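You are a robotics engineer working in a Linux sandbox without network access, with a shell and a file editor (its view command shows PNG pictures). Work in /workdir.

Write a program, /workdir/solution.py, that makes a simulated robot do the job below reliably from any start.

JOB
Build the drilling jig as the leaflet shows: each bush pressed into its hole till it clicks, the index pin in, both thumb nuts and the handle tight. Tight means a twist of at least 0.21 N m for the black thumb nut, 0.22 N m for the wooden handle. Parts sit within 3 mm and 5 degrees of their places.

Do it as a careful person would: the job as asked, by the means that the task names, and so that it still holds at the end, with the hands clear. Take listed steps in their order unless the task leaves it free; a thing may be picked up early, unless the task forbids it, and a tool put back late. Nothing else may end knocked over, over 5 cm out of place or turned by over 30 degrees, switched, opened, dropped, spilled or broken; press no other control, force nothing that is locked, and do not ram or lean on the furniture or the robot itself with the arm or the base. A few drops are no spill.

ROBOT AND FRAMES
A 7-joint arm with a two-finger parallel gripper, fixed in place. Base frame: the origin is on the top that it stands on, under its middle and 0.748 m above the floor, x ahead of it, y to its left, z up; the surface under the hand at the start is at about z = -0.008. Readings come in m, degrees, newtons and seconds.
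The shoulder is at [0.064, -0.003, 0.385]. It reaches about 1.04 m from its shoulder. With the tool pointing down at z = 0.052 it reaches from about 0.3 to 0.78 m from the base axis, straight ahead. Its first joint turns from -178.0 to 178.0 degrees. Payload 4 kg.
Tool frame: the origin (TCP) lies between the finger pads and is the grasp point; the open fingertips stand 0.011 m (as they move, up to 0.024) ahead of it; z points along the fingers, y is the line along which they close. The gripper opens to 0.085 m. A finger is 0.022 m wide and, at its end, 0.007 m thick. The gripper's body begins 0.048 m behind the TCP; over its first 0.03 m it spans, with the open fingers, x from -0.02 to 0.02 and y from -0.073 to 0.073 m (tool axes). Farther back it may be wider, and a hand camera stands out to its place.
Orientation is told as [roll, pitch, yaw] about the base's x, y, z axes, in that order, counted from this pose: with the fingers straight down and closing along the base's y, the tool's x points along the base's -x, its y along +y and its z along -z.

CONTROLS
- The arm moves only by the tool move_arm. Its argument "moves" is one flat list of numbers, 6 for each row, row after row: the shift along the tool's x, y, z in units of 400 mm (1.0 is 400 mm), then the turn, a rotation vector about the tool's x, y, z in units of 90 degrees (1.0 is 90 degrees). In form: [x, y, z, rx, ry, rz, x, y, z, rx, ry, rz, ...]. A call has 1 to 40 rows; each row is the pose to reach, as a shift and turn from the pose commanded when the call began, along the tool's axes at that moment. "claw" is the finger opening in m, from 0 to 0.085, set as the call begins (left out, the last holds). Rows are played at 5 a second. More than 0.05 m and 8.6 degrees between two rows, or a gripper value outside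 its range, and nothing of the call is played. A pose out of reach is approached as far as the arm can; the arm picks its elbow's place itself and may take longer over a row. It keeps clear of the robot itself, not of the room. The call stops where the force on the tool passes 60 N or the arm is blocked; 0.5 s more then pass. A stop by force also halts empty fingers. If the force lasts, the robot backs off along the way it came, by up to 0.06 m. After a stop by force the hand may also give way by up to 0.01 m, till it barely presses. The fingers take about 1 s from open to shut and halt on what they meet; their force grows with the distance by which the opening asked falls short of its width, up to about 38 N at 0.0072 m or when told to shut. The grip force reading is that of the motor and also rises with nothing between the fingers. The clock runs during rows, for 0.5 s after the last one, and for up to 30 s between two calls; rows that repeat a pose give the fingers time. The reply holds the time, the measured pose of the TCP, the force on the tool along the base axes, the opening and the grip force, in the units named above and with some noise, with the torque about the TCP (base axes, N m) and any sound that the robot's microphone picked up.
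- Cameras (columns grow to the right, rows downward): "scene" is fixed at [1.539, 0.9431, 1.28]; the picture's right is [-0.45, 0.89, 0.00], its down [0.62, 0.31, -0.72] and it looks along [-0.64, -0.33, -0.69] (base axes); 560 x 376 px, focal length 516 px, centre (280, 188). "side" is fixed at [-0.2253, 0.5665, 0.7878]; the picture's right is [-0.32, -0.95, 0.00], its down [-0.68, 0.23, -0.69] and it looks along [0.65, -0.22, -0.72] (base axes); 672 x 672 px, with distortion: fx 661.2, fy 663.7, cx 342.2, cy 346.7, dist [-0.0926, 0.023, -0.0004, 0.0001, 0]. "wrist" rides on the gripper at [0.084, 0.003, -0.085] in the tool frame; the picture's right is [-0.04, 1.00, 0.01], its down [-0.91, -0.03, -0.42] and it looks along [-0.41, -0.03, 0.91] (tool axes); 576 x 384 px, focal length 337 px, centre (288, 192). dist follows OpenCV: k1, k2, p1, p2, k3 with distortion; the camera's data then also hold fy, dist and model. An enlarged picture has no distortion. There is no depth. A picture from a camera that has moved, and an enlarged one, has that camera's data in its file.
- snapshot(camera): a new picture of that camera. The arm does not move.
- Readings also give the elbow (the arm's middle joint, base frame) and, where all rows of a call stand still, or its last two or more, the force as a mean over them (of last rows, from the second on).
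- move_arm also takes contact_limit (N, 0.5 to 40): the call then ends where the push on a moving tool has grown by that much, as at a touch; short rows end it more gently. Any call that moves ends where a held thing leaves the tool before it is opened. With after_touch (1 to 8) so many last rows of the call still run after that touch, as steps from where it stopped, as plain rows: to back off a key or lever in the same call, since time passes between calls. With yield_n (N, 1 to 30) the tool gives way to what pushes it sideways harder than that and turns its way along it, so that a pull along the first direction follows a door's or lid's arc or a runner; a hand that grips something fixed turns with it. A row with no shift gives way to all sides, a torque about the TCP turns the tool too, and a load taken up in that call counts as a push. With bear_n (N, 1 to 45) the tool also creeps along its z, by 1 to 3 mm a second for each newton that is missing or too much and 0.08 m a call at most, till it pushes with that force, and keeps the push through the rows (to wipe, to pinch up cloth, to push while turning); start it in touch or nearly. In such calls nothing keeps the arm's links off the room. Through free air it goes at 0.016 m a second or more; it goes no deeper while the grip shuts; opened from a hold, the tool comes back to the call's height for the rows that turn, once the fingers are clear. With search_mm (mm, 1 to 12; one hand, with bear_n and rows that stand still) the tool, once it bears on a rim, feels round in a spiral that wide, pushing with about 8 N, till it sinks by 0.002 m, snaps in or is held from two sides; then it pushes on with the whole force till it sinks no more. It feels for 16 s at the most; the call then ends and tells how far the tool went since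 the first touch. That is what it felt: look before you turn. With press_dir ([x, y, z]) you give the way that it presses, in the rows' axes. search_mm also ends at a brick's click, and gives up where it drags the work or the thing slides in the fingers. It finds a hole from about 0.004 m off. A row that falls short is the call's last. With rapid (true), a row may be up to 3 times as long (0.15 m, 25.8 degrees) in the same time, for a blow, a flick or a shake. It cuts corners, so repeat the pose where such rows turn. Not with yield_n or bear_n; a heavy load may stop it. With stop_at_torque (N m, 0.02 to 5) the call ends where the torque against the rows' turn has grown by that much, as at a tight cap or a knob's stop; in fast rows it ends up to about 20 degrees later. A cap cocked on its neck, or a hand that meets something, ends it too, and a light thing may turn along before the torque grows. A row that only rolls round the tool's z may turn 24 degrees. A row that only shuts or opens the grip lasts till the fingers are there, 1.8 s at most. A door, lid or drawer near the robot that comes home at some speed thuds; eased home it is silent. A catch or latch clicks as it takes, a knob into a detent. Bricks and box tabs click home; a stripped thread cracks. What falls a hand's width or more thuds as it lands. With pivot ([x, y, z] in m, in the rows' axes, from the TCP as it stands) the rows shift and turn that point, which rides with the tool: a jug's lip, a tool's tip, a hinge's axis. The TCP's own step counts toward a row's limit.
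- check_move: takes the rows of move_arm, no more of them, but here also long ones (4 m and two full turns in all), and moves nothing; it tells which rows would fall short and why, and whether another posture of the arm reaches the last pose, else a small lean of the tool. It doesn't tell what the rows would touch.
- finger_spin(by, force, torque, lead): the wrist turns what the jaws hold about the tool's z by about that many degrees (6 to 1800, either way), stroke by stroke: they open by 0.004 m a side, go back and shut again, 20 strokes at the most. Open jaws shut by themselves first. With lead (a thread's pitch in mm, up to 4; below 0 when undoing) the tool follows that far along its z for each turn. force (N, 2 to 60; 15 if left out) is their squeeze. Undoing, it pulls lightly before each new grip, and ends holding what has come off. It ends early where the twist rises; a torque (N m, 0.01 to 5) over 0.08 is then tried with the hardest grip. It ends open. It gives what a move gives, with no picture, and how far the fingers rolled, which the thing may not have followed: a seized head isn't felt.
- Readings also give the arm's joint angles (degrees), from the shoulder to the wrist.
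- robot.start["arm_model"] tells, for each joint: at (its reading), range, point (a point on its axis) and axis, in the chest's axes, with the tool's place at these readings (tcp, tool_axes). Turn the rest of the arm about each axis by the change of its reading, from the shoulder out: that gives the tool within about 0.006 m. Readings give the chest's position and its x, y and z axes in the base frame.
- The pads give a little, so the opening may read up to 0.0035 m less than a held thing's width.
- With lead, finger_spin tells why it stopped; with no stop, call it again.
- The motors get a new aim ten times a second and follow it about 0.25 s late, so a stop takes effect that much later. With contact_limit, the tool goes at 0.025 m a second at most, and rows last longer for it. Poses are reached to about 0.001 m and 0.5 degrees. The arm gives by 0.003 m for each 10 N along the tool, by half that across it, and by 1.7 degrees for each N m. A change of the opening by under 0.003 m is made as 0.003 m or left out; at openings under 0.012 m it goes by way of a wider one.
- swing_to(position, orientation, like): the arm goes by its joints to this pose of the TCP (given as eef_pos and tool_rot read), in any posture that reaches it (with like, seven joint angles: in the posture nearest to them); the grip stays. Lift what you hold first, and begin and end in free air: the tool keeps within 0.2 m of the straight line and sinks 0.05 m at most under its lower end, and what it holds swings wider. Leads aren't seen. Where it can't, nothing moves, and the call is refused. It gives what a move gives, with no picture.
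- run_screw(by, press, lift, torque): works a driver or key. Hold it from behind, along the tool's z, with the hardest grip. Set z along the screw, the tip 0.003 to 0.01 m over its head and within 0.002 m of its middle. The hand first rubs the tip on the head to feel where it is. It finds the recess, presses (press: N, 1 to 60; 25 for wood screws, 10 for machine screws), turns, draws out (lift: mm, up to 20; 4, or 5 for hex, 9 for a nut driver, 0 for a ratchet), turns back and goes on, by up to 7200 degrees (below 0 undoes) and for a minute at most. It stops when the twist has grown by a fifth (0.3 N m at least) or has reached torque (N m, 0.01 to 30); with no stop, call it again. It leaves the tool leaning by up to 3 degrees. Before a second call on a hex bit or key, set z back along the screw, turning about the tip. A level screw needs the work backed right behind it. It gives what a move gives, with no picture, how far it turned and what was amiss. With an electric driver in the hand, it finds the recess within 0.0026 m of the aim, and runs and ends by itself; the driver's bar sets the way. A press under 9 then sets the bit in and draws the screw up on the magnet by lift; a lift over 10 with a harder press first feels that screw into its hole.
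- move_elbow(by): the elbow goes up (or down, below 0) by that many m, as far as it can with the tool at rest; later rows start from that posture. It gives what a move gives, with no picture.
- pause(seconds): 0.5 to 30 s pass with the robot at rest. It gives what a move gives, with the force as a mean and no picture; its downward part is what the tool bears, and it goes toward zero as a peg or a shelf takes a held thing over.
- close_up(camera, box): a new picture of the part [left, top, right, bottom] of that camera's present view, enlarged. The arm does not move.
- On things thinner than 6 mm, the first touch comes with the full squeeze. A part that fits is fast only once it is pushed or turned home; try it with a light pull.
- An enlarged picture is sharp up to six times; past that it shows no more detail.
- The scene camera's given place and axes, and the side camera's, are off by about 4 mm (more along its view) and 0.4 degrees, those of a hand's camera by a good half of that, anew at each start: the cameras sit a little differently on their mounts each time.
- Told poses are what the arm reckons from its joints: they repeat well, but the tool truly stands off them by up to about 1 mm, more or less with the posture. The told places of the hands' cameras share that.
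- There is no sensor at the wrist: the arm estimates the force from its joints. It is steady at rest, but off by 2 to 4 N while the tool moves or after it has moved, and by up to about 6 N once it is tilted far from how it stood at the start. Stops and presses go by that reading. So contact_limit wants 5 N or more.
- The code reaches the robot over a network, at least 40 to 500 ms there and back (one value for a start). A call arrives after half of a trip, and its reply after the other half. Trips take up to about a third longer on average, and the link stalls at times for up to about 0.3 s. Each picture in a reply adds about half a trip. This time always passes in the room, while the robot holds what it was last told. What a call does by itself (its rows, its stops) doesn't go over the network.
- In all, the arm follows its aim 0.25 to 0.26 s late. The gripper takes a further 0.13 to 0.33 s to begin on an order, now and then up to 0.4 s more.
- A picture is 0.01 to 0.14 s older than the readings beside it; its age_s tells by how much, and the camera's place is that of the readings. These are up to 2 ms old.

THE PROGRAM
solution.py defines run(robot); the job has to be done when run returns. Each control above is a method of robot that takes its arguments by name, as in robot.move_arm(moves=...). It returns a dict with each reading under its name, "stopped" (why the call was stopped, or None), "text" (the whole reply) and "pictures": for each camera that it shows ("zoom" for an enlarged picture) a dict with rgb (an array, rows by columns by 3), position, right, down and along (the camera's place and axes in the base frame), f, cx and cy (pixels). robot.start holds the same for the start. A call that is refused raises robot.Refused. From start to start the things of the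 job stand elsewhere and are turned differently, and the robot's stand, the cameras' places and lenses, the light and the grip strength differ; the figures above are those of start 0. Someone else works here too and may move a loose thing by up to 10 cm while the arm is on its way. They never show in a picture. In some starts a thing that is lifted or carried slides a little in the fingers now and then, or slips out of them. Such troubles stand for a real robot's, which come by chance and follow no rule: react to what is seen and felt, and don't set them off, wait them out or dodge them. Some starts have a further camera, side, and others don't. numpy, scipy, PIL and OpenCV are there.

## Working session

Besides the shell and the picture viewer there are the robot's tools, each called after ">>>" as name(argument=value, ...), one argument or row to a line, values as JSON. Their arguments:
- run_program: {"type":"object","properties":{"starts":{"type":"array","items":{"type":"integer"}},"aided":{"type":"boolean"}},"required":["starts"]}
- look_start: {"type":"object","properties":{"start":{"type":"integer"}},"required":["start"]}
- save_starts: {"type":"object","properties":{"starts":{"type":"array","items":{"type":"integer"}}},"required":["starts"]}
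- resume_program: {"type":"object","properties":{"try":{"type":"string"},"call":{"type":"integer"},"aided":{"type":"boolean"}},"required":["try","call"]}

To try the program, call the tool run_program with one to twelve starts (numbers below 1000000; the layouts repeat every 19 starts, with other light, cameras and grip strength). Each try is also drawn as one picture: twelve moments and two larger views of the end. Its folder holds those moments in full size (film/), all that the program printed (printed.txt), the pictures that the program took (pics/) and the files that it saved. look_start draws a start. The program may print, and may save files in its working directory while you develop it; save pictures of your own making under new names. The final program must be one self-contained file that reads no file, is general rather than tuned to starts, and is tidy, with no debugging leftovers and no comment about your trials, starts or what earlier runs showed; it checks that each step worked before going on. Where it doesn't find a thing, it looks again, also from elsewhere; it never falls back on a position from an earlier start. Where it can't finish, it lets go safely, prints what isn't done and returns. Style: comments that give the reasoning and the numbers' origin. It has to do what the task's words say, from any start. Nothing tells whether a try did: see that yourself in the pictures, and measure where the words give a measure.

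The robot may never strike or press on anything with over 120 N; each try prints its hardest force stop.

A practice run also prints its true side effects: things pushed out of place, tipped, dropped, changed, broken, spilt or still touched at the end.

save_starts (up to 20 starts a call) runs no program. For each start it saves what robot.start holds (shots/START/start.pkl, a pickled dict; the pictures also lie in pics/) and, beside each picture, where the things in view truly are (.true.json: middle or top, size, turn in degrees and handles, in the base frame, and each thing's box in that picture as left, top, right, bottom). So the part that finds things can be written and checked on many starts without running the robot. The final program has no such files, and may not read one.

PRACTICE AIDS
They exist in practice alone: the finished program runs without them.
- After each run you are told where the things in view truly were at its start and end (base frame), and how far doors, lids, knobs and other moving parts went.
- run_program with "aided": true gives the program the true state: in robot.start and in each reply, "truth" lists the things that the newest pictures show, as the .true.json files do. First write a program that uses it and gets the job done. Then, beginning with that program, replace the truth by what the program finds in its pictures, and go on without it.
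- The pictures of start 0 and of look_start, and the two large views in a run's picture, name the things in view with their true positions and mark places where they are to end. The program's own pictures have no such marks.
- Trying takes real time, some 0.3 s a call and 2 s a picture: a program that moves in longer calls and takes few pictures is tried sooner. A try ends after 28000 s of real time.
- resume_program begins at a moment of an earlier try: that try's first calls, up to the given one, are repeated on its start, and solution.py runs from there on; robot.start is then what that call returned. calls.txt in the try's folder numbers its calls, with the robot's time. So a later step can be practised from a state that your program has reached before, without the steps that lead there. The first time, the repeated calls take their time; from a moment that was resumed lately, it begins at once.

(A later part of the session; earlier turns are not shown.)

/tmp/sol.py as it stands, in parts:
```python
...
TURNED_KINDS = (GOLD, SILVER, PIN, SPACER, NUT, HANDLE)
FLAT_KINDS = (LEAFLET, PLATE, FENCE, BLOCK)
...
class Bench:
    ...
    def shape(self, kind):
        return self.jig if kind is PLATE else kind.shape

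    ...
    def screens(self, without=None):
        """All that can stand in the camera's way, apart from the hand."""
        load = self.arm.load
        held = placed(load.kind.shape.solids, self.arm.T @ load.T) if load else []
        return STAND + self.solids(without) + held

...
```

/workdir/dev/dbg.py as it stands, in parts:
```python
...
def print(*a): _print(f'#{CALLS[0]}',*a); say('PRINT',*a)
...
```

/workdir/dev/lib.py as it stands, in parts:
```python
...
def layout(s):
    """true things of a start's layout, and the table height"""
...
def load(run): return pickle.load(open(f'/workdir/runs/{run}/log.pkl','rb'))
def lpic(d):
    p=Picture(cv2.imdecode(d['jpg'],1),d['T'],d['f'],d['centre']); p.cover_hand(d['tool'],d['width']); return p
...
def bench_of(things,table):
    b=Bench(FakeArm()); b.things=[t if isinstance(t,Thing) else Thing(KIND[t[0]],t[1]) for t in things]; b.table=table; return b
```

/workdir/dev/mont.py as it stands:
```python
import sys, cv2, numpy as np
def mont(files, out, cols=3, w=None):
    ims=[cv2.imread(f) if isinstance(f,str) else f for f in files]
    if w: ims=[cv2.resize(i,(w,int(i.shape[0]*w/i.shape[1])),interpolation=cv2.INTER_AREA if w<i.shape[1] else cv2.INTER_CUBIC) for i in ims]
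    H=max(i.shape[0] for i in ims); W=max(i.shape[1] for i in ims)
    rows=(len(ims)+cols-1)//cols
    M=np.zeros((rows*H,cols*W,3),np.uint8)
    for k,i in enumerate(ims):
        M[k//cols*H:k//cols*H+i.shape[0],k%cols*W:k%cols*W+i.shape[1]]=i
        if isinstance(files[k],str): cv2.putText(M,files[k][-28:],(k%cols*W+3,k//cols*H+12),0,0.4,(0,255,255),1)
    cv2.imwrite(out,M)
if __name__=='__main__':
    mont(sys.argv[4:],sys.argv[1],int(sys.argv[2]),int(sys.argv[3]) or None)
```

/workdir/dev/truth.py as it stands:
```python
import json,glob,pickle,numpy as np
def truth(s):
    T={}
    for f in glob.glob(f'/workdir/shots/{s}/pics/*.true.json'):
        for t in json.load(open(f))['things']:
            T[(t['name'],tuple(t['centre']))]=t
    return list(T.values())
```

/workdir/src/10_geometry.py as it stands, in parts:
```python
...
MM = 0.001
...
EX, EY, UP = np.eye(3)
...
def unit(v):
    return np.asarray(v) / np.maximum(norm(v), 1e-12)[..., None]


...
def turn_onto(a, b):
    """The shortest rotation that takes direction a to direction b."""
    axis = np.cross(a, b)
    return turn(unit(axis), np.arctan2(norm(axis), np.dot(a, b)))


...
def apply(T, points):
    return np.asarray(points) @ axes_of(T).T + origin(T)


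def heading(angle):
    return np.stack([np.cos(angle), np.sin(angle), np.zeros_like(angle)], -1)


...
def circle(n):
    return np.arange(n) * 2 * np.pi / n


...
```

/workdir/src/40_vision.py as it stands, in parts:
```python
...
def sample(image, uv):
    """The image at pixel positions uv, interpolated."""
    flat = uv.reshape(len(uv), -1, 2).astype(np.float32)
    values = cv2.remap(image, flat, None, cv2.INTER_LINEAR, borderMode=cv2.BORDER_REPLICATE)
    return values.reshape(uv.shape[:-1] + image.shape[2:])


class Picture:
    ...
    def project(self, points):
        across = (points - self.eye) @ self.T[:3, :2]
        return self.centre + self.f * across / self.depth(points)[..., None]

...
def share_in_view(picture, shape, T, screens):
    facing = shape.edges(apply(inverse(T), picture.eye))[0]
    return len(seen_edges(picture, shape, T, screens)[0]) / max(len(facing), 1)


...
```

View /workdir/view/a.png

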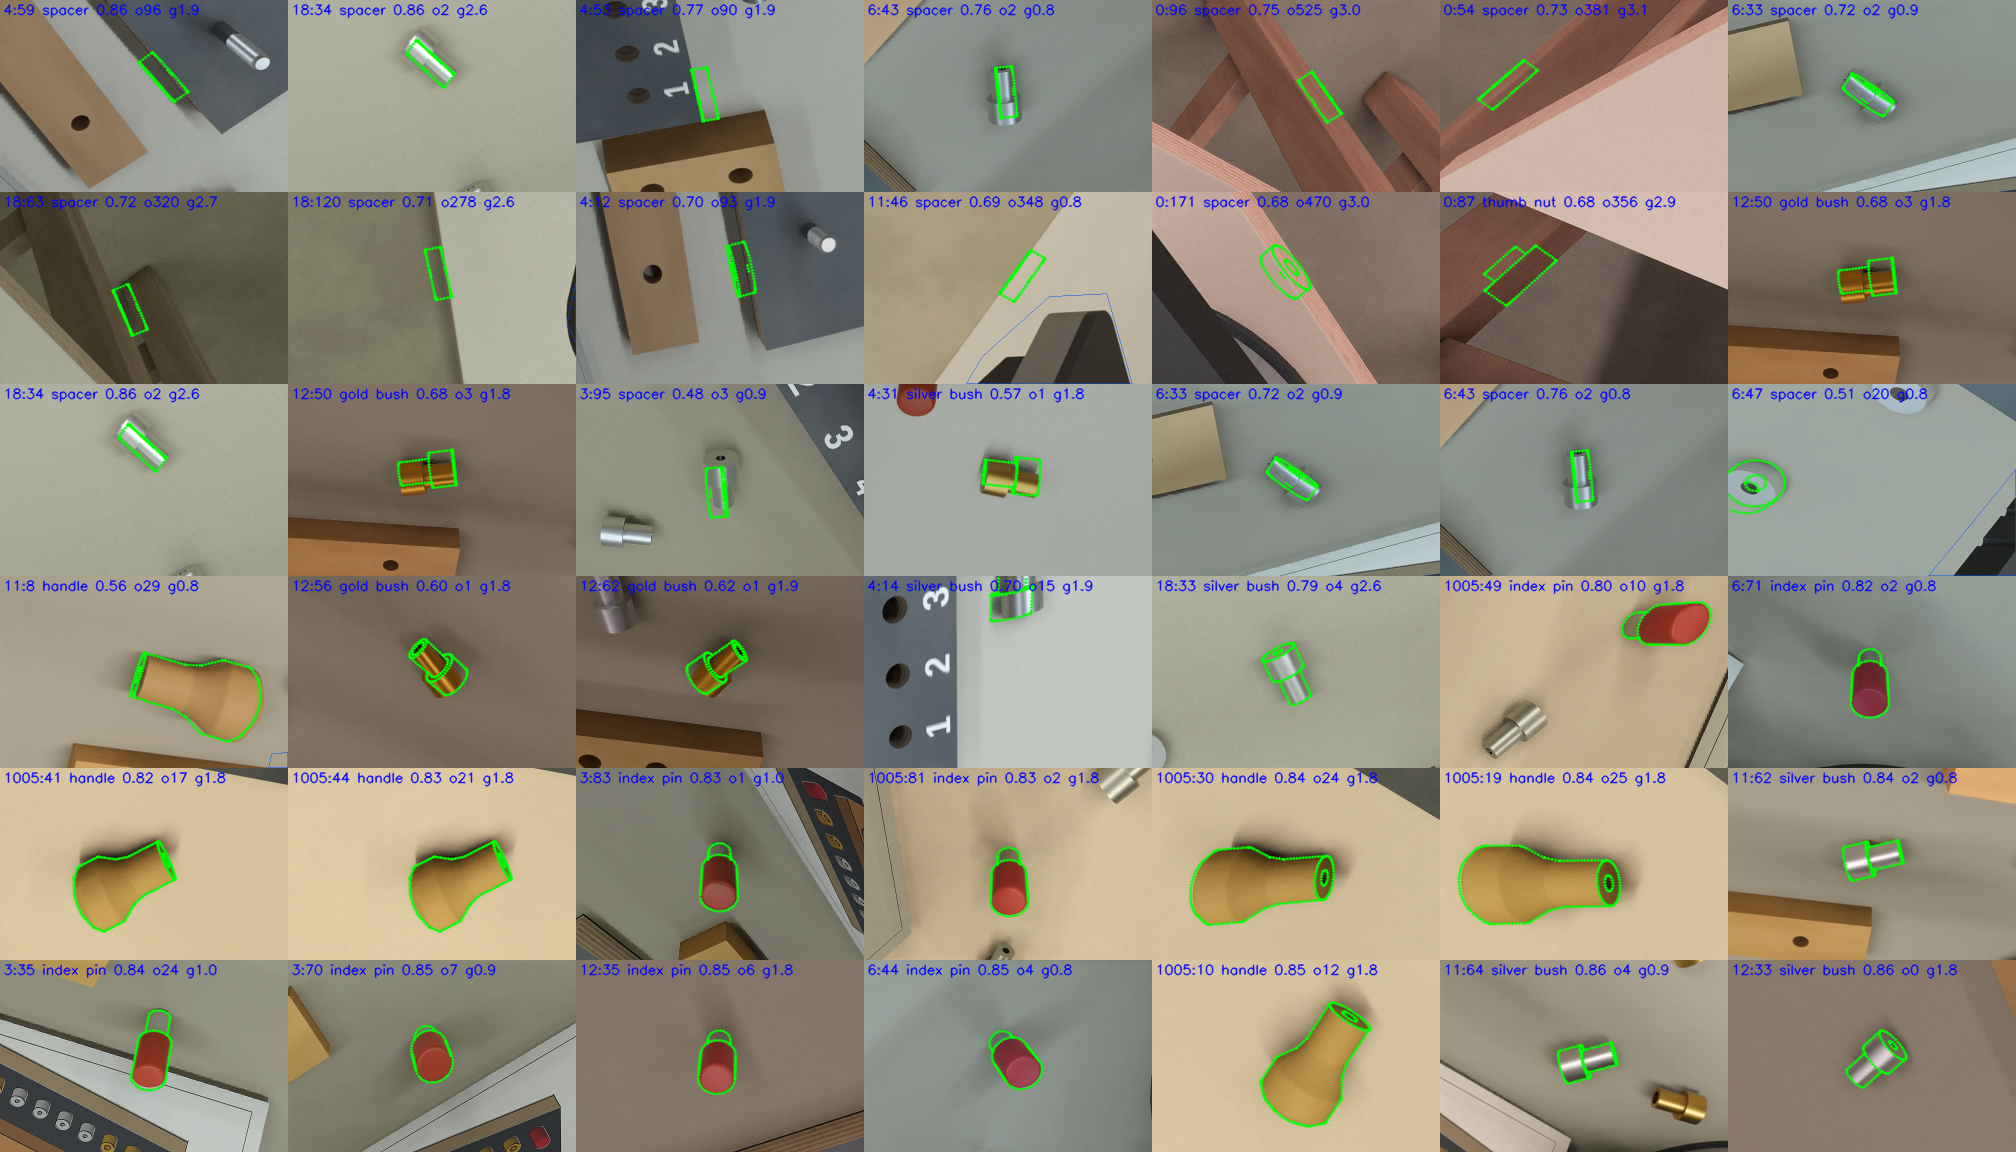

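```bash
cd /workdir && cat > /tmp/a.py <<'E'
import sys; sys.path.insert(0,'/workdir/dev')
from lib import *
from collections import defaultdict
C=defaultdict(list)
for run in sorted(glob.glob('runs/01[01]*')):
    L=load(run[5:]); true,table=layout(int(run.split('start')[1]))
    z=[d for d in L['pics'] if d['who']=='read_leaflet']
    if not z: continue
    p=lpic(z[1]); paper=np.percentile(p.rgb,85,(0,1))
    F=[]
    for d in L['pics']:
        if d['point'] is None and d['err'][:3,3].any():
            p=lpic(d); pts=np.array([(11,s*46.6,z) for s in(-1,1) for z in range(-22,4)])*MM
            c=np.mean(sample(p.rgb,p.project(apply(d['tool'],pts))),0); F.append(c/c[1])
    print(run[5:],paper,(paper/paper[1])[[0,2]],np.mean(F,0)[[0,2]],np.std(F,0)[[0,2]])
    tint=paper/paper[1]
    for d in L['pics']:
        p=lpic(d)
        for t in true:
            if not t.kind.colour or (d['point'] is None)!=(t.kind in FLAT_KINDS) or not d['err'][:3,3].any(): continue
            if share_in_view(p,t.kind.shape,t.T,bench_of(true,table).screens(t))<.9: continue
            kind,T=t.kind,t.T
            if kind in TURNED_KINDS:
                centre = apply(T, UP * kind.grip_at); across = turn_onto(UP, unit(p.eye - centre)); points = centre + heading(circle(24)) @ across.T * kind.grip_width * 0.3
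            else: points = apply(T, np.linspace(-EX, EX, 40) * kind.shape.radius + UP * kind.shape.height / 2)
            r,g,b=np.median(sample(p.rgb,p.project(points)),0)/tint+1
            C[kind.name].append((g/r,b/g,b/r,g,g/np.percentile(p.rgb[::4,::4,1],90)))
for k,v in C.items(): print(k,len(v),'\n',np.percentile(v,[0,3,50,97,100],axis=0).T.round(2).tolist())
E
python /tmp/a.py
```

```text
010_start0 [168. 149. 143.] [1.128 0.96 ] [1.099 0.957] [0.013 0.022]
010_start18 [178. 179. 170.] [0.994 0.95 ] [0.992 0.932] [0.006 0.013]
011_start1005 [201. 181. 151.] [1.11  0.834] [1.098 0.787] [0.019 0.022]
011_start11 [208. 196. 186.] [1.061 0.949] [1.124 0.855] [0.031 0.029]
011_start12 [164. 147. 140.] [1.116 0.952] [1.154 0.901] [0.029 0.037]
011_start2 [160. 146. 133.] [1.096 0.911] [1.146 0.865] [0.024 0.029]
011_start3 [172. 175. 170.] [0.983 0.971] [1.013 0.931] [0.023 0.022]
011_start4 [163. 167. 162.] [0.976 0.97 ] [0.988 0.953] [0.022 0.028]
011_start6 [205. 221. 224.] [0.928 1.014] [0.946 0.945] [0.024 0.034]
fence 26 
 [[0.78, 0.79, 0.83, 0.86, 0.87], [0.6, 0.6, 0.64, 0.8, 0.81], [0.48, 0.49, 0.54, 0.67, 0.68], [110.55, 111.64, 139.64, 159.77, 165.12], [0.65, 0.68, 0.78, 0.96, 1.0]]
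gold bush 80 
 [[0.67, 0.68, 0.79, 0.92, 0.94], [0.1, 0.11, 0.32, 0.5, 0.63], [0.07, 0.09, 0.27, 0.42, 0.54], [70.29, 72.66, 101.81, 142.28, 164.82], [0.43, 0.45, 0.62, 0.86, 0.95]]
handle 44 
 [[0.71, 0.72, 0.82, 0.88, 0.89], [0.57, 0.57, 0.61, 0.76, 0.78], [0.42, 0.42, 0.52, 0.64, 0.64], [91.26, 92.5, 128.72, 161.79, 170.97], [0.54, 0.68, 0.8, 0.95, 0.96]]
silver bush 98 
 [[0.95, 0.97, 1.01, 1.08, 1.09], [0.89, 0.92, 1.01, 1.07, 1.08], [0.88, 0.9, 1.03, 1.13, 1.15], [86.35, 95.94, 130.59, 166.29, 186.52], [0.51, 0.55, 0.82, 1.13, 1.4]]
thumb nut 64 
 [[1.0, 1.01, 1.05, 1.09, 1.1], [1.0, 1.01, 1.07, 1.1, 1.11], [1.02, 1.02, 1.12, 1.17, 1.18], [40.04, 44.18, 62.37, 90.04, 97.05], [0.25, 0.29, 0.4, 0.53, 0.54]]
spacer 63 
 [[0.98, 0.99, 1.03, 1.08, 1.08], [0.98, 1.0, 1.05, 1.08, 1.09], [0.96, 0.98, 1.08, 1.14, 1.15], [100.24, 107.06, 164.22, 248.18, 251.68], [0.71, 0.74, 1.04, 1.44, 1.53]]
drilled block 15 
 [[0.82, 0.82, 0.83, 0.92, 0.92], [0.64, 0.64, 0.71, 0.79, 0.79], [0.54, 0.54, 0.59, 0.71, 0.72], [109.81, 110.32, 148.19, 177.81, 178.92], [0.79, 0.79, 0.88, 1.04, 1.04]]
index pin 24 
 [[0.3, 0.32, 0.39, 0.48, 0.51], [0.59, 0.6, 0.83, 1.25, 1.26], [0.22, 0.23, 0.34, 0.46, 0.46], [38.22, 38.34, 50.34, 77.48, 80.79], [0.23, 0.24, 0.31, 0.57, 0.58]]
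```

```bash
cd /workdir && ls -la . src dev && wc -l src/*.py && cat src/10_geometry.py src/20_collision.py
```

```text
.:
total 104
drwxr-xr-x  9 agent agent  4096 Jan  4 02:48 .
drwxr-xr-x 22 root  root   4096 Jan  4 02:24 ..
drwxr-xr-x  2 agent agent  4096 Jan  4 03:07 dev
drwxr-xr-x  2 agent agent  4096 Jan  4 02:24 pics
drwxr-xr-x 19 agent agent  4096 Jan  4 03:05 runs
drwxr-xr-x 40 agent agent  4096 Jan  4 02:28 shots
-rw-r--r--  1 agent agent 62558 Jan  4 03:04 solution.py
drwxr-xr-x  2 agent agent  4096 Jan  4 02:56 src
drwxr-xr-x  3 agent agent  4096 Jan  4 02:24 start0
drwxr-xr-x  2 agent agent  4096 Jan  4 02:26 view

dev:
total 68
drwxr-xr-x 2 agent agent 4096 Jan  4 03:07 .
drwxr-xr-x 9 agent agent 4096 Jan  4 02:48 ..
-rw-r--r-- 1 agent agent 2400 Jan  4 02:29 base0.py
-rwxr-xr-x 1 agent agent   57 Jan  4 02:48 build.sh
-rw-r--r-- 1 agent agent 4662 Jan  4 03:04 dbg.py
-rw-r--r-- 1 agent agent 2281 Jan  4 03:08 ev_ident.py
-rw-r--r-- 1 agent agent 3371 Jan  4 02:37 exp_lib.py
-rw-r--r-- 1 agent agent  990 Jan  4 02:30 grid.py
-rw-r--r-- 1 agent agent 1804 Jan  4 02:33 kin0.py
-rw-r--r-- 1 agent agent 2661 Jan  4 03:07 lib.py
-rw-r--r-- 1 agent agent  761 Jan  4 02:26 mont.py
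-rw-r--r-- 1 agent agent 1206 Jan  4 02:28 plan_view.py
-rw-r--r-- 1 agent agent  991 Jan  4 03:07 show.py
-rw-r--r-- 1 agent agent 1091 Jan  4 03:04 t_data.py
-rw-r--r-- 1 agent agent  296 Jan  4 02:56 t_survey.py
-rw-r--r-- 1 agent agent  246 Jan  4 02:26 truth.py

src:
total 84
drwxr-xr-x 2 agent agent  4096 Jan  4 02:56 .
drwxr-xr-x 9 agent agent  4096 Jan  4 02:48 ..
-rw-r--r-- 1 agent agent  5116 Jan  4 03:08 10_geometry.py
-rw-r--r-- 1 agent agent  9022 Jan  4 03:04 20_collision.py
-rw-r--r-- 1 agent agent  9958 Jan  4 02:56 30_shapes.py
-rw-r--r-- 1 agent agent  1389 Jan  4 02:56 35_grips.py
-rw-r--r-- 1 agent agent 17403 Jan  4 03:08 40_vision.py
-rw-r--r-- 1 agent agent  5467 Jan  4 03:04 50_arm.py
-rw-r--r-- 1 agent agent  9274 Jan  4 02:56 60_bench.py
  151 src/10_geometry.py
  191 src/20_collision.py
  221 src/30_shapes.py
   25 src/35_grips.py
  342 src/40_vision.py
  119 src/50_arm.py
  185 src/60_bench.py
 1234 total
import itertools
from contextlib import suppress
from dataclasses import dataclass

import cv2
import numpy as np
from scipy import ndimage
from scipy.spatial.transform import Rotation

# ---------------------------------------------------------------------------
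# Geometry. Lengths are in m, angles in radians, and a pose is a 4 x 4 matrix.
# ---------------------------------------------------------------------------

MM = 0.001
DEG = np.pi / 180
EX, EY, UP = np.eye(3)
TOOL_DOWN = np.diag([-1.0, 1.0, -1.0])  # the tool's axes when tool_rot reads zero


class Setback(Exception):
    """A step did not work; the caller looks again and tries another way."""


def norm(v):
    return np.sqrt(np.einsum("...i,...i", v, v))


def unit(v):
    return np.asarray(v) / np.maximum(norm(v), 1e-12)[..., None]


def turn(axis, angle):
    """Rotation matrices about one unit axis, for any array of angles."""
    k = np.cross(np.eye(3), axis)
    angle = np.asarray(angle, float)[..., None, None]
    return np.eye(3) + np.sin(angle) * k + (1 - np.cos(angle)) * (k @ k)


def turn_onto(a, b):
    """The shortest rotation that takes direction a to direction b."""
    axis = np.cross(a, b)
    return turn(unit(axis), np.arctan2(norm(axis), np.dot(a, b)))


def pose(position=(0, 0, 0), axes=np.eye(3)):
    position = np.asarray(position, float)
    T = np.zeros(np.broadcast_shapes(position.shape[:-1], axes.shape[:-2]) + (4, 4))
    T[..., :3, :3], T[..., :3, 3], T[..., 3, 3] = axes, position, 1
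    return T


def small_pose(x):
    """The pose given by a shift x[:3] and a rotation vector x[3:]."""
    return pose(x[:3], turn(unit(x[3:]), norm(x[3:])))


def origin(T):
    return T[..., :3, 3]


def axes_of(T):
    return T[..., :3, :3]


def z_axis(T):
    return T[..., :3, 2]


def shifted(T, by):
    return pose(origin(T) + by, axes_of(T))


def apply(T, points):
    return np.asarray(points) @ axes_of(T).T + origin(T)


def heading(angle):
    return np.stack([np.cos(angle), np.sin(angle), np.zeros_like(angle)], -1)


def bearing(v):
    return np.arctan2(v[..., 1], v[..., 0])


def circle(n):
    return np.arange(n) * 2 * np.pi / n


inverse = np.linalg.inv

# ---------------------------------------------------------------------------
# The arm's kinematics: robot.start["arm_model"] with all joints turned to zero.
# ---------------------------------------------------------------------------

SHOULDER = np.array([0.06, 0.0, 0.3848])
UPPER_ARM, FOREARM, WRIST_TO_TCP = 0.4208, 0.3143, 0.3097
UPPER_ARM_OFFSET, FOREARM_OFFSET = -0.0118, 0.0130
JOINT_MIN = np.array([-175, -126, -175, 2, -175, -117, -175]) * DEG
JOINT_MAX = np.array([175, 126, 175, 145, 175, 117, 175]) * DEG


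def forward(q):
    """Tool poses, elbow points and wrist points for an array of joint angles."""
    q = np.moveaxis(q, -1, 0)
    R = turn(UP, q[0]) @ turn(EY, q[1])
    elbow = SHOULDER + R @ [0, UPPER_ARM_OFFSET, UPPER_ARM]
    R = R @ turn(UP, -q[2]) @ turn(EY, q[3])
    wrist = elbow + R @ [0, FOREARM_OFFSET, FOREARM]
    R = R @ turn(UP, -q[4]) @ turn(EY, q[5]) @ turn(UP, np.pi - q[6])
    return pose(wrist + R[..., 2] * WRIST_TO_TCP, R), elbow, wrist


def backward(T, q3, wrist_side):
    """Joint angles for tool poses, given joint 3 and the sign of joint 6; NaN out of reach.

    The wrist's distance from the shoulder fixes the elbow, its direction the first two
    joints, and the rotation that is left the last three.
    """
    w = origin(T) - z_axis(T) * WRIST_TO_TCP - SHOULDER
    s3, c3 = np.sin(q3), np.cos(q3)
    a, b = 2 * UPPER_ARM * FOREARM, -2 * UPPER_ARM_OFFSET * FOREARM * s3
    c = (norm(w) ** 2 - UPPER_ARM ** 2 - FOREARM ** 2 - UPPER_ARM_OFFSET ** 2
         - FOREARM_OFFSET ** 2 - 2 * UPPER_ARM_OFFSET * FOREARM_OFFSET * c3)
    with np.errstate(invalid="ignore"):
        q4 = np.arctan2(b, a) + np.arccos(c / np.hypot(a, b))
        x = c3 * FOREARM * np.sin(q4) + s3 * FOREARM_OFFSET
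        y = -s3 * FOREARM * np.sin(q4) + c3 * FOREARM_OFFSET + UPPER_ARM_OFFSET
        z = UPPER_ARM + FOREARM * np.cos(q4)
        ahead = np.sqrt(x * x + z * z - w[..., 2] ** 2)
    q1 = bearing(w) - np.arctan2(y, ahead)
    q2 = np.arctan2(ahead, w[..., 2]) - np.arctan2(x, z)
    q3 = q3 + 0 * q1
    R = turn(UP, q1) @ turn(EY, q2) @ turn(UP, -q3) @ turn(EY, q4)
    M = np.swapaxes(R, -1, -2) @ axes_of(T)
    q5 = -np.arctan2(wrist_side * M[..., 1, 2], wrist_side * M[..., 0, 2])
    q6 = wrist_side * np.arccos(np.clip(M[..., 2, 2], -1, 1))
    q7 = np.pi - np.arctan2(wrist_side * M[..., 2, 1], -wrist_side * M[..., 2, 0])
    return (np.stack([q1, q2, q3, q4, q5, q6, q7], -1) + np.pi) % (2 * np.pi) - np.pi


def joint_room(q):
    """How far the joint nearest to its end is from it; below zero where q is no posture."""
    return np.nan_to_num(np.minimum(q - JOINT_MIN, JOINT_MAX - q), nan=-1).min(-1)


def strain(q):
    """A cost that favours a high elbow and joints well inside their ranges."""
    near_end = np.maximum(0, 1 - np.minimum(q - JOINT_MIN, JOINT_MAX - q) / (20 * DEG))
    return 0.5 * q[..., 2] ** 2 + 0.05 * q[..., 4] ** 2 + 2 * (near_end ** 2).sum(-1)


# ---------------------------------------------------------------------------
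# Keeping clear: the robot is a set of balls, the room a set of boxes and cylinders.
# ---------------------------------------------------------------------------

FULL_OPENING = 0.085
PAD_HALF_WIDTH = 0.011
FAR = 0.05  # clearances beyond this are all alike


@dataclass
class Solid:
    """A box of these half sizes about a pose, or the cylinder along z within that box."""
    T: np.ndarray
    half: tuple
    is_round: bool = False

    def distance(self, points):
        d = np.abs((points - origin(self.T)) @ axes_of(self.T))
        if self.is_round:
            d = np.stack([np.hypot(d[..., 0], d[..., 1]), d[..., 2]], -1) - self.half[1:]
        else:
            d = d - self.half
        return norm(np.maximum(d, 0)) + np.minimum(d.max(-1), 0)

    def corners(self):
        return apply(self.T, np.array(list(itertools.product((-1, 1), repeat=3))) * self.half)


def behind(solids, points, eye):
    """Which points the solids hide from eye. Cylinders count as their boxes."""
    hidden = np.zeros((eye - points).shape[:-1], bool)
    for solid in solids:
        local = inverse(solid.T)
        start = apply(local, points)
        ray = apply(local, eye) - start + 1e-12
        a, b = (-np.array(solid.half) - start) / ray, (solid.half - start) / ray
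        enters, leaves = np.minimum(a, b).max(-1), np.maximum(a, b).min(-1)
        hidden |= (enters < leaves) & (leaves > 0.004) & (enters < 1)
    return hidden


# The robot's own stand, measured in the fixed cameras' pictures: slab, foot, column, pole.
STAND = [Solid(pose((0.015, 0.035, 0.085)), (0.107, 0.177, 0.017)),
         Solid(pose((0.0, 0.0, 0.03)), (0.105, 0.105, 0.045), True),
         Solid(pose((0.06, 0.0, 0.27)), (0.055, 0.055, 0.17), True),
         Solid(pose((-0.06, 0.16, 0.7)), (0.04, 0.04, 0.6), True)]


def fingertip(opening):
    """How far the fingertips stand ahead of the TCP: they ride on links 57.5 mm long."""
    return np.sqrt(0.0575 ** 2 - (opening / 2 - 0.0055) ** 2) - 0.0332


def finger_corners(opening):
    """The corners of the finger on the +y side: of its pad, and of the rib behind that."""
    corners = [*itertools.product((-11, 11), (0, 7.5), (0, -38)),
               *itertools.product((-7.5, 7.5), (14.5,), (-7, -40))]
    return np.array(corners) * MM + [0, opening / 2, fingertip(opening)]


def hand_balls(opening):
    """Rows of (x, y, z, radius) that cover the hand, from side views of it."""
    y, tip = opening / 2 / MM, fingertip(opening) / MM
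    finger = [(x, y + 3.5, tip - z, 3.5) for x in (-7.5, 0, 7.5) for z in (3.5, 10, 17, 25, 33)]
    finger += [(*corner, 0) for corner in finger_corners(opening) / MM]
    finger += [(0, y + 7, tip - z, 7) for z in (11, 20, 30)]
    finger += [(x, y + out, tip - z, 11) for x in (-5, 5) for out, z in ((11, 45), (24, 50))]
    finger += [(x, y / 2 + 11, tip / 2 - 58, 12) for x in (-10, 10)]
    finger += [(0, y / 2 + 43, tip - 70, 18), (0, 60, tip - 92, 18), (0, 14, -64, 20),
               (0, 25, -86, 24)]
    balls = finger + [(x, -y, z, r) for x, y, z, r in finger]
    balls += [(0, 0, -z, 47) for z in (125, 160, 195, 230, 265)]
    balls += [(-42, y, z, 18) for y in (-12, 12) for z in (-93, -110)]  # the box at the back
    balls += [(81, 0, -98, 27), (52, 0, -113, 18)]  # the camera and its bracket
    balls += [(55, y, -152, 26) for y in (-26, 0, 26)]  # the housing above them
    return np.array(balls) * MM


def ball_centres(T, balls):
    return balls[:, :3] @ np.swapaxes(axes_of(T), -1, -2) + origin(T)[..., None, :]


class Room:
    """The table and the solids on it, as they matter to one movement."""

    def __init__(self, table, solids):
        self.table, self.solids = table, STAND + list(solids)

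    def solid_gap(self, centres, radii):
        """The least distance of each set of balls from the solids; centres is (..., balls, 3)."""
        radii = np.broadcast_to(radii, centres.shape[:-1])
        gap = np.full(radii.shape, FAR)
        lows, highs = ([centres[..., k] + side * radii for k in range(3)] for side in (-1, 1))
        for solid in self.solids:
            corners = solid.corners()
            low, high = corners.min(0) - FAR, corners.max(0) + FAR
            near = lows[2] < high[2]
            for k in (0, 1):
                near &= (highs[k] > low[k]) & (lows[k] < high[k])
            gap[near] = np.minimum(gap[near], solid.distance(centres[near]) - radii[near])
        return gap.min(-1)

    def gap(self, centres, radii):
        return np.minimum((centres[..., 2] - radii).min(-1) - self.table,
                          self.solid_gap(centres, radii))

    def arm_gap(self, q):
        """Clearance of wrist, forearm and elbow, and of the hand from the upper arm."""
        T, elbow, wrist = (a[..., None, :] if k else a for k, a in enumerate(forward(q)))
        along = np.linspace(0, 1, 6)[:, None]
        upper = elbow + (SHOULDER - elbow) * along
        centres = np.concatenate([wrist + (elbow - wrist) * along, upper[..., 1:4, :]], -2)
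        gap = self.gap(centres, np.array([72, 65, 55, 55, 65, 75, 65, 55, 55]) * MM)
        hand = wrist + (origin(T)[..., None, :] - wrist) * along[2:]
        apart = norm(hand[..., :, None, :] - upper[..., None, :, :]).min((-1, -2))
        return np.minimum(gap, apart - 0.14)

    def postures(self, ways, now):
        """The best posture to begin each way (ways, poses, 4, 4) in, and its cost.

        Joint 3 is the arm's spare freedom; it hardly changes in a straight move, so it is
        held along a way. The cost is infinite where no posture follows the whole way.
        """
        q3 = np.repeat(np.array([0, -15, 15, -30, 30, -50, 50, -75, 75]) * DEG, 2)
        side = np.resize([1, -1], len(q3))
        q = backward(ways[:, None], q3[:, None], side[:, None])
        steady = np.abs(np.nan_to_num(np.diff(q, axis=2))).sum(2).max(-1) < 50 * DEG
        usable = (joint_room(q).min(-1) > 2.5 * DEG) & (q[..., 3].min(-1) > 12 * DEG) & steady
        cost = np.full(usable.shape, np.inf)
        if usable.any():
            good = q[usable]
            gap = self.arm_gap(good).min(-1)
            cost[usable] = np.where(gap > 5 * MM, strain(good).max(-1) + (1 - gap / FAR) ** 2
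                                    + 0.15 * norm(good[:, 0] - now), np.inf)
        best = cost.argmin(1)
        rows = np.arange(len(ways))
        return q[rows, best, 0], cost[rows, best]

    def rate(self, ways, balls, now):
        """As postures, but a way also costs more the closer the balls come to anything."""
        centres, radii = ball_centres(ways, balls), balls[:, 3] * 1.1
        gap = self.solid_gap(centres, radii).min(-1)
        free = np.minimum(gap, (centres[..., 2] - radii).min((1, 2)) - self.table) > 0.5 * MM
        q, cost = np.zeros((len(ways), 7)), np.full(len(ways), np.inf)
        q[free], cost[free] = self.postures(ways[free], now)
        return q, cost + 4 * np.exp(-gap.clip(0) / (4 * MM))

    def route(self, start, goal, balls, rng):
        """Postures through which straight joint moves lead clear from start to goal.

        Short and low routes are tried first. They keep 25 mm clear, except near an end that
        is itself closer than that.
        """
        def gaps(q):
            return np.minimum(self.gap(ball_centres(forward(q)[0], balls), balls[:, 3]),
                              self.arm_gap(q))

        def clear(a, b):
            for step in (8 * DEG, 1 * DEG):
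                q = np.linspace(a, b, int(norm(b - a) / step) + 2)
                wanted = np.minimum(25 * MM, (end_gaps + 0.03 * norm(q[:, None] - ends)).min(1))
                if joint_room(q).min() < -1 * DEG or (gaps(q) < wanted - 2 * MM).any():
                    return False
            return True

        def raised(q, height):
            up = backward(shifted(forward(q)[0], UP * height), q[2], np.copysign(1, q[5]))
            if joint_room(up) > 0 and np.abs(up - q).max() < 60 * DEG:
                return up
            return q - np.eye(7)[1] * height / 0.6  # lift by the shoulder alone

        def candidates():
            yield []
            for height in (0.04, 0.08, 0.14):
                yield [raised((start + goal) / 2, height)]
                yield [raised(start, height), raised(goal, height)]
            for spread in np.linspace(0.05, 0.7, 500):
                shares = np.sort(rng.uniform(-0.3, 1.3, rng.integers(1, 4))).clip(0, 1)
                yield [np.clip(raised(start + (goal - start) * s, rng.uniform(0, 0.1 + spread / 2))
                               + rng.normal(0, spread, 7) * rng.random(),
                               JOINT_MIN + 4 * DEG, JOINT_MAX - 4 * DEG) for s in shares]

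        ends = np.array([start, goal])
        end_gaps = gaps(ends)
        for vias in candidates():
            stops = [start, *vias, goal]
            if all(clear(a, b) for a, b in zip(stops, stops[1:])):
                return stops[1:]
        return None
```

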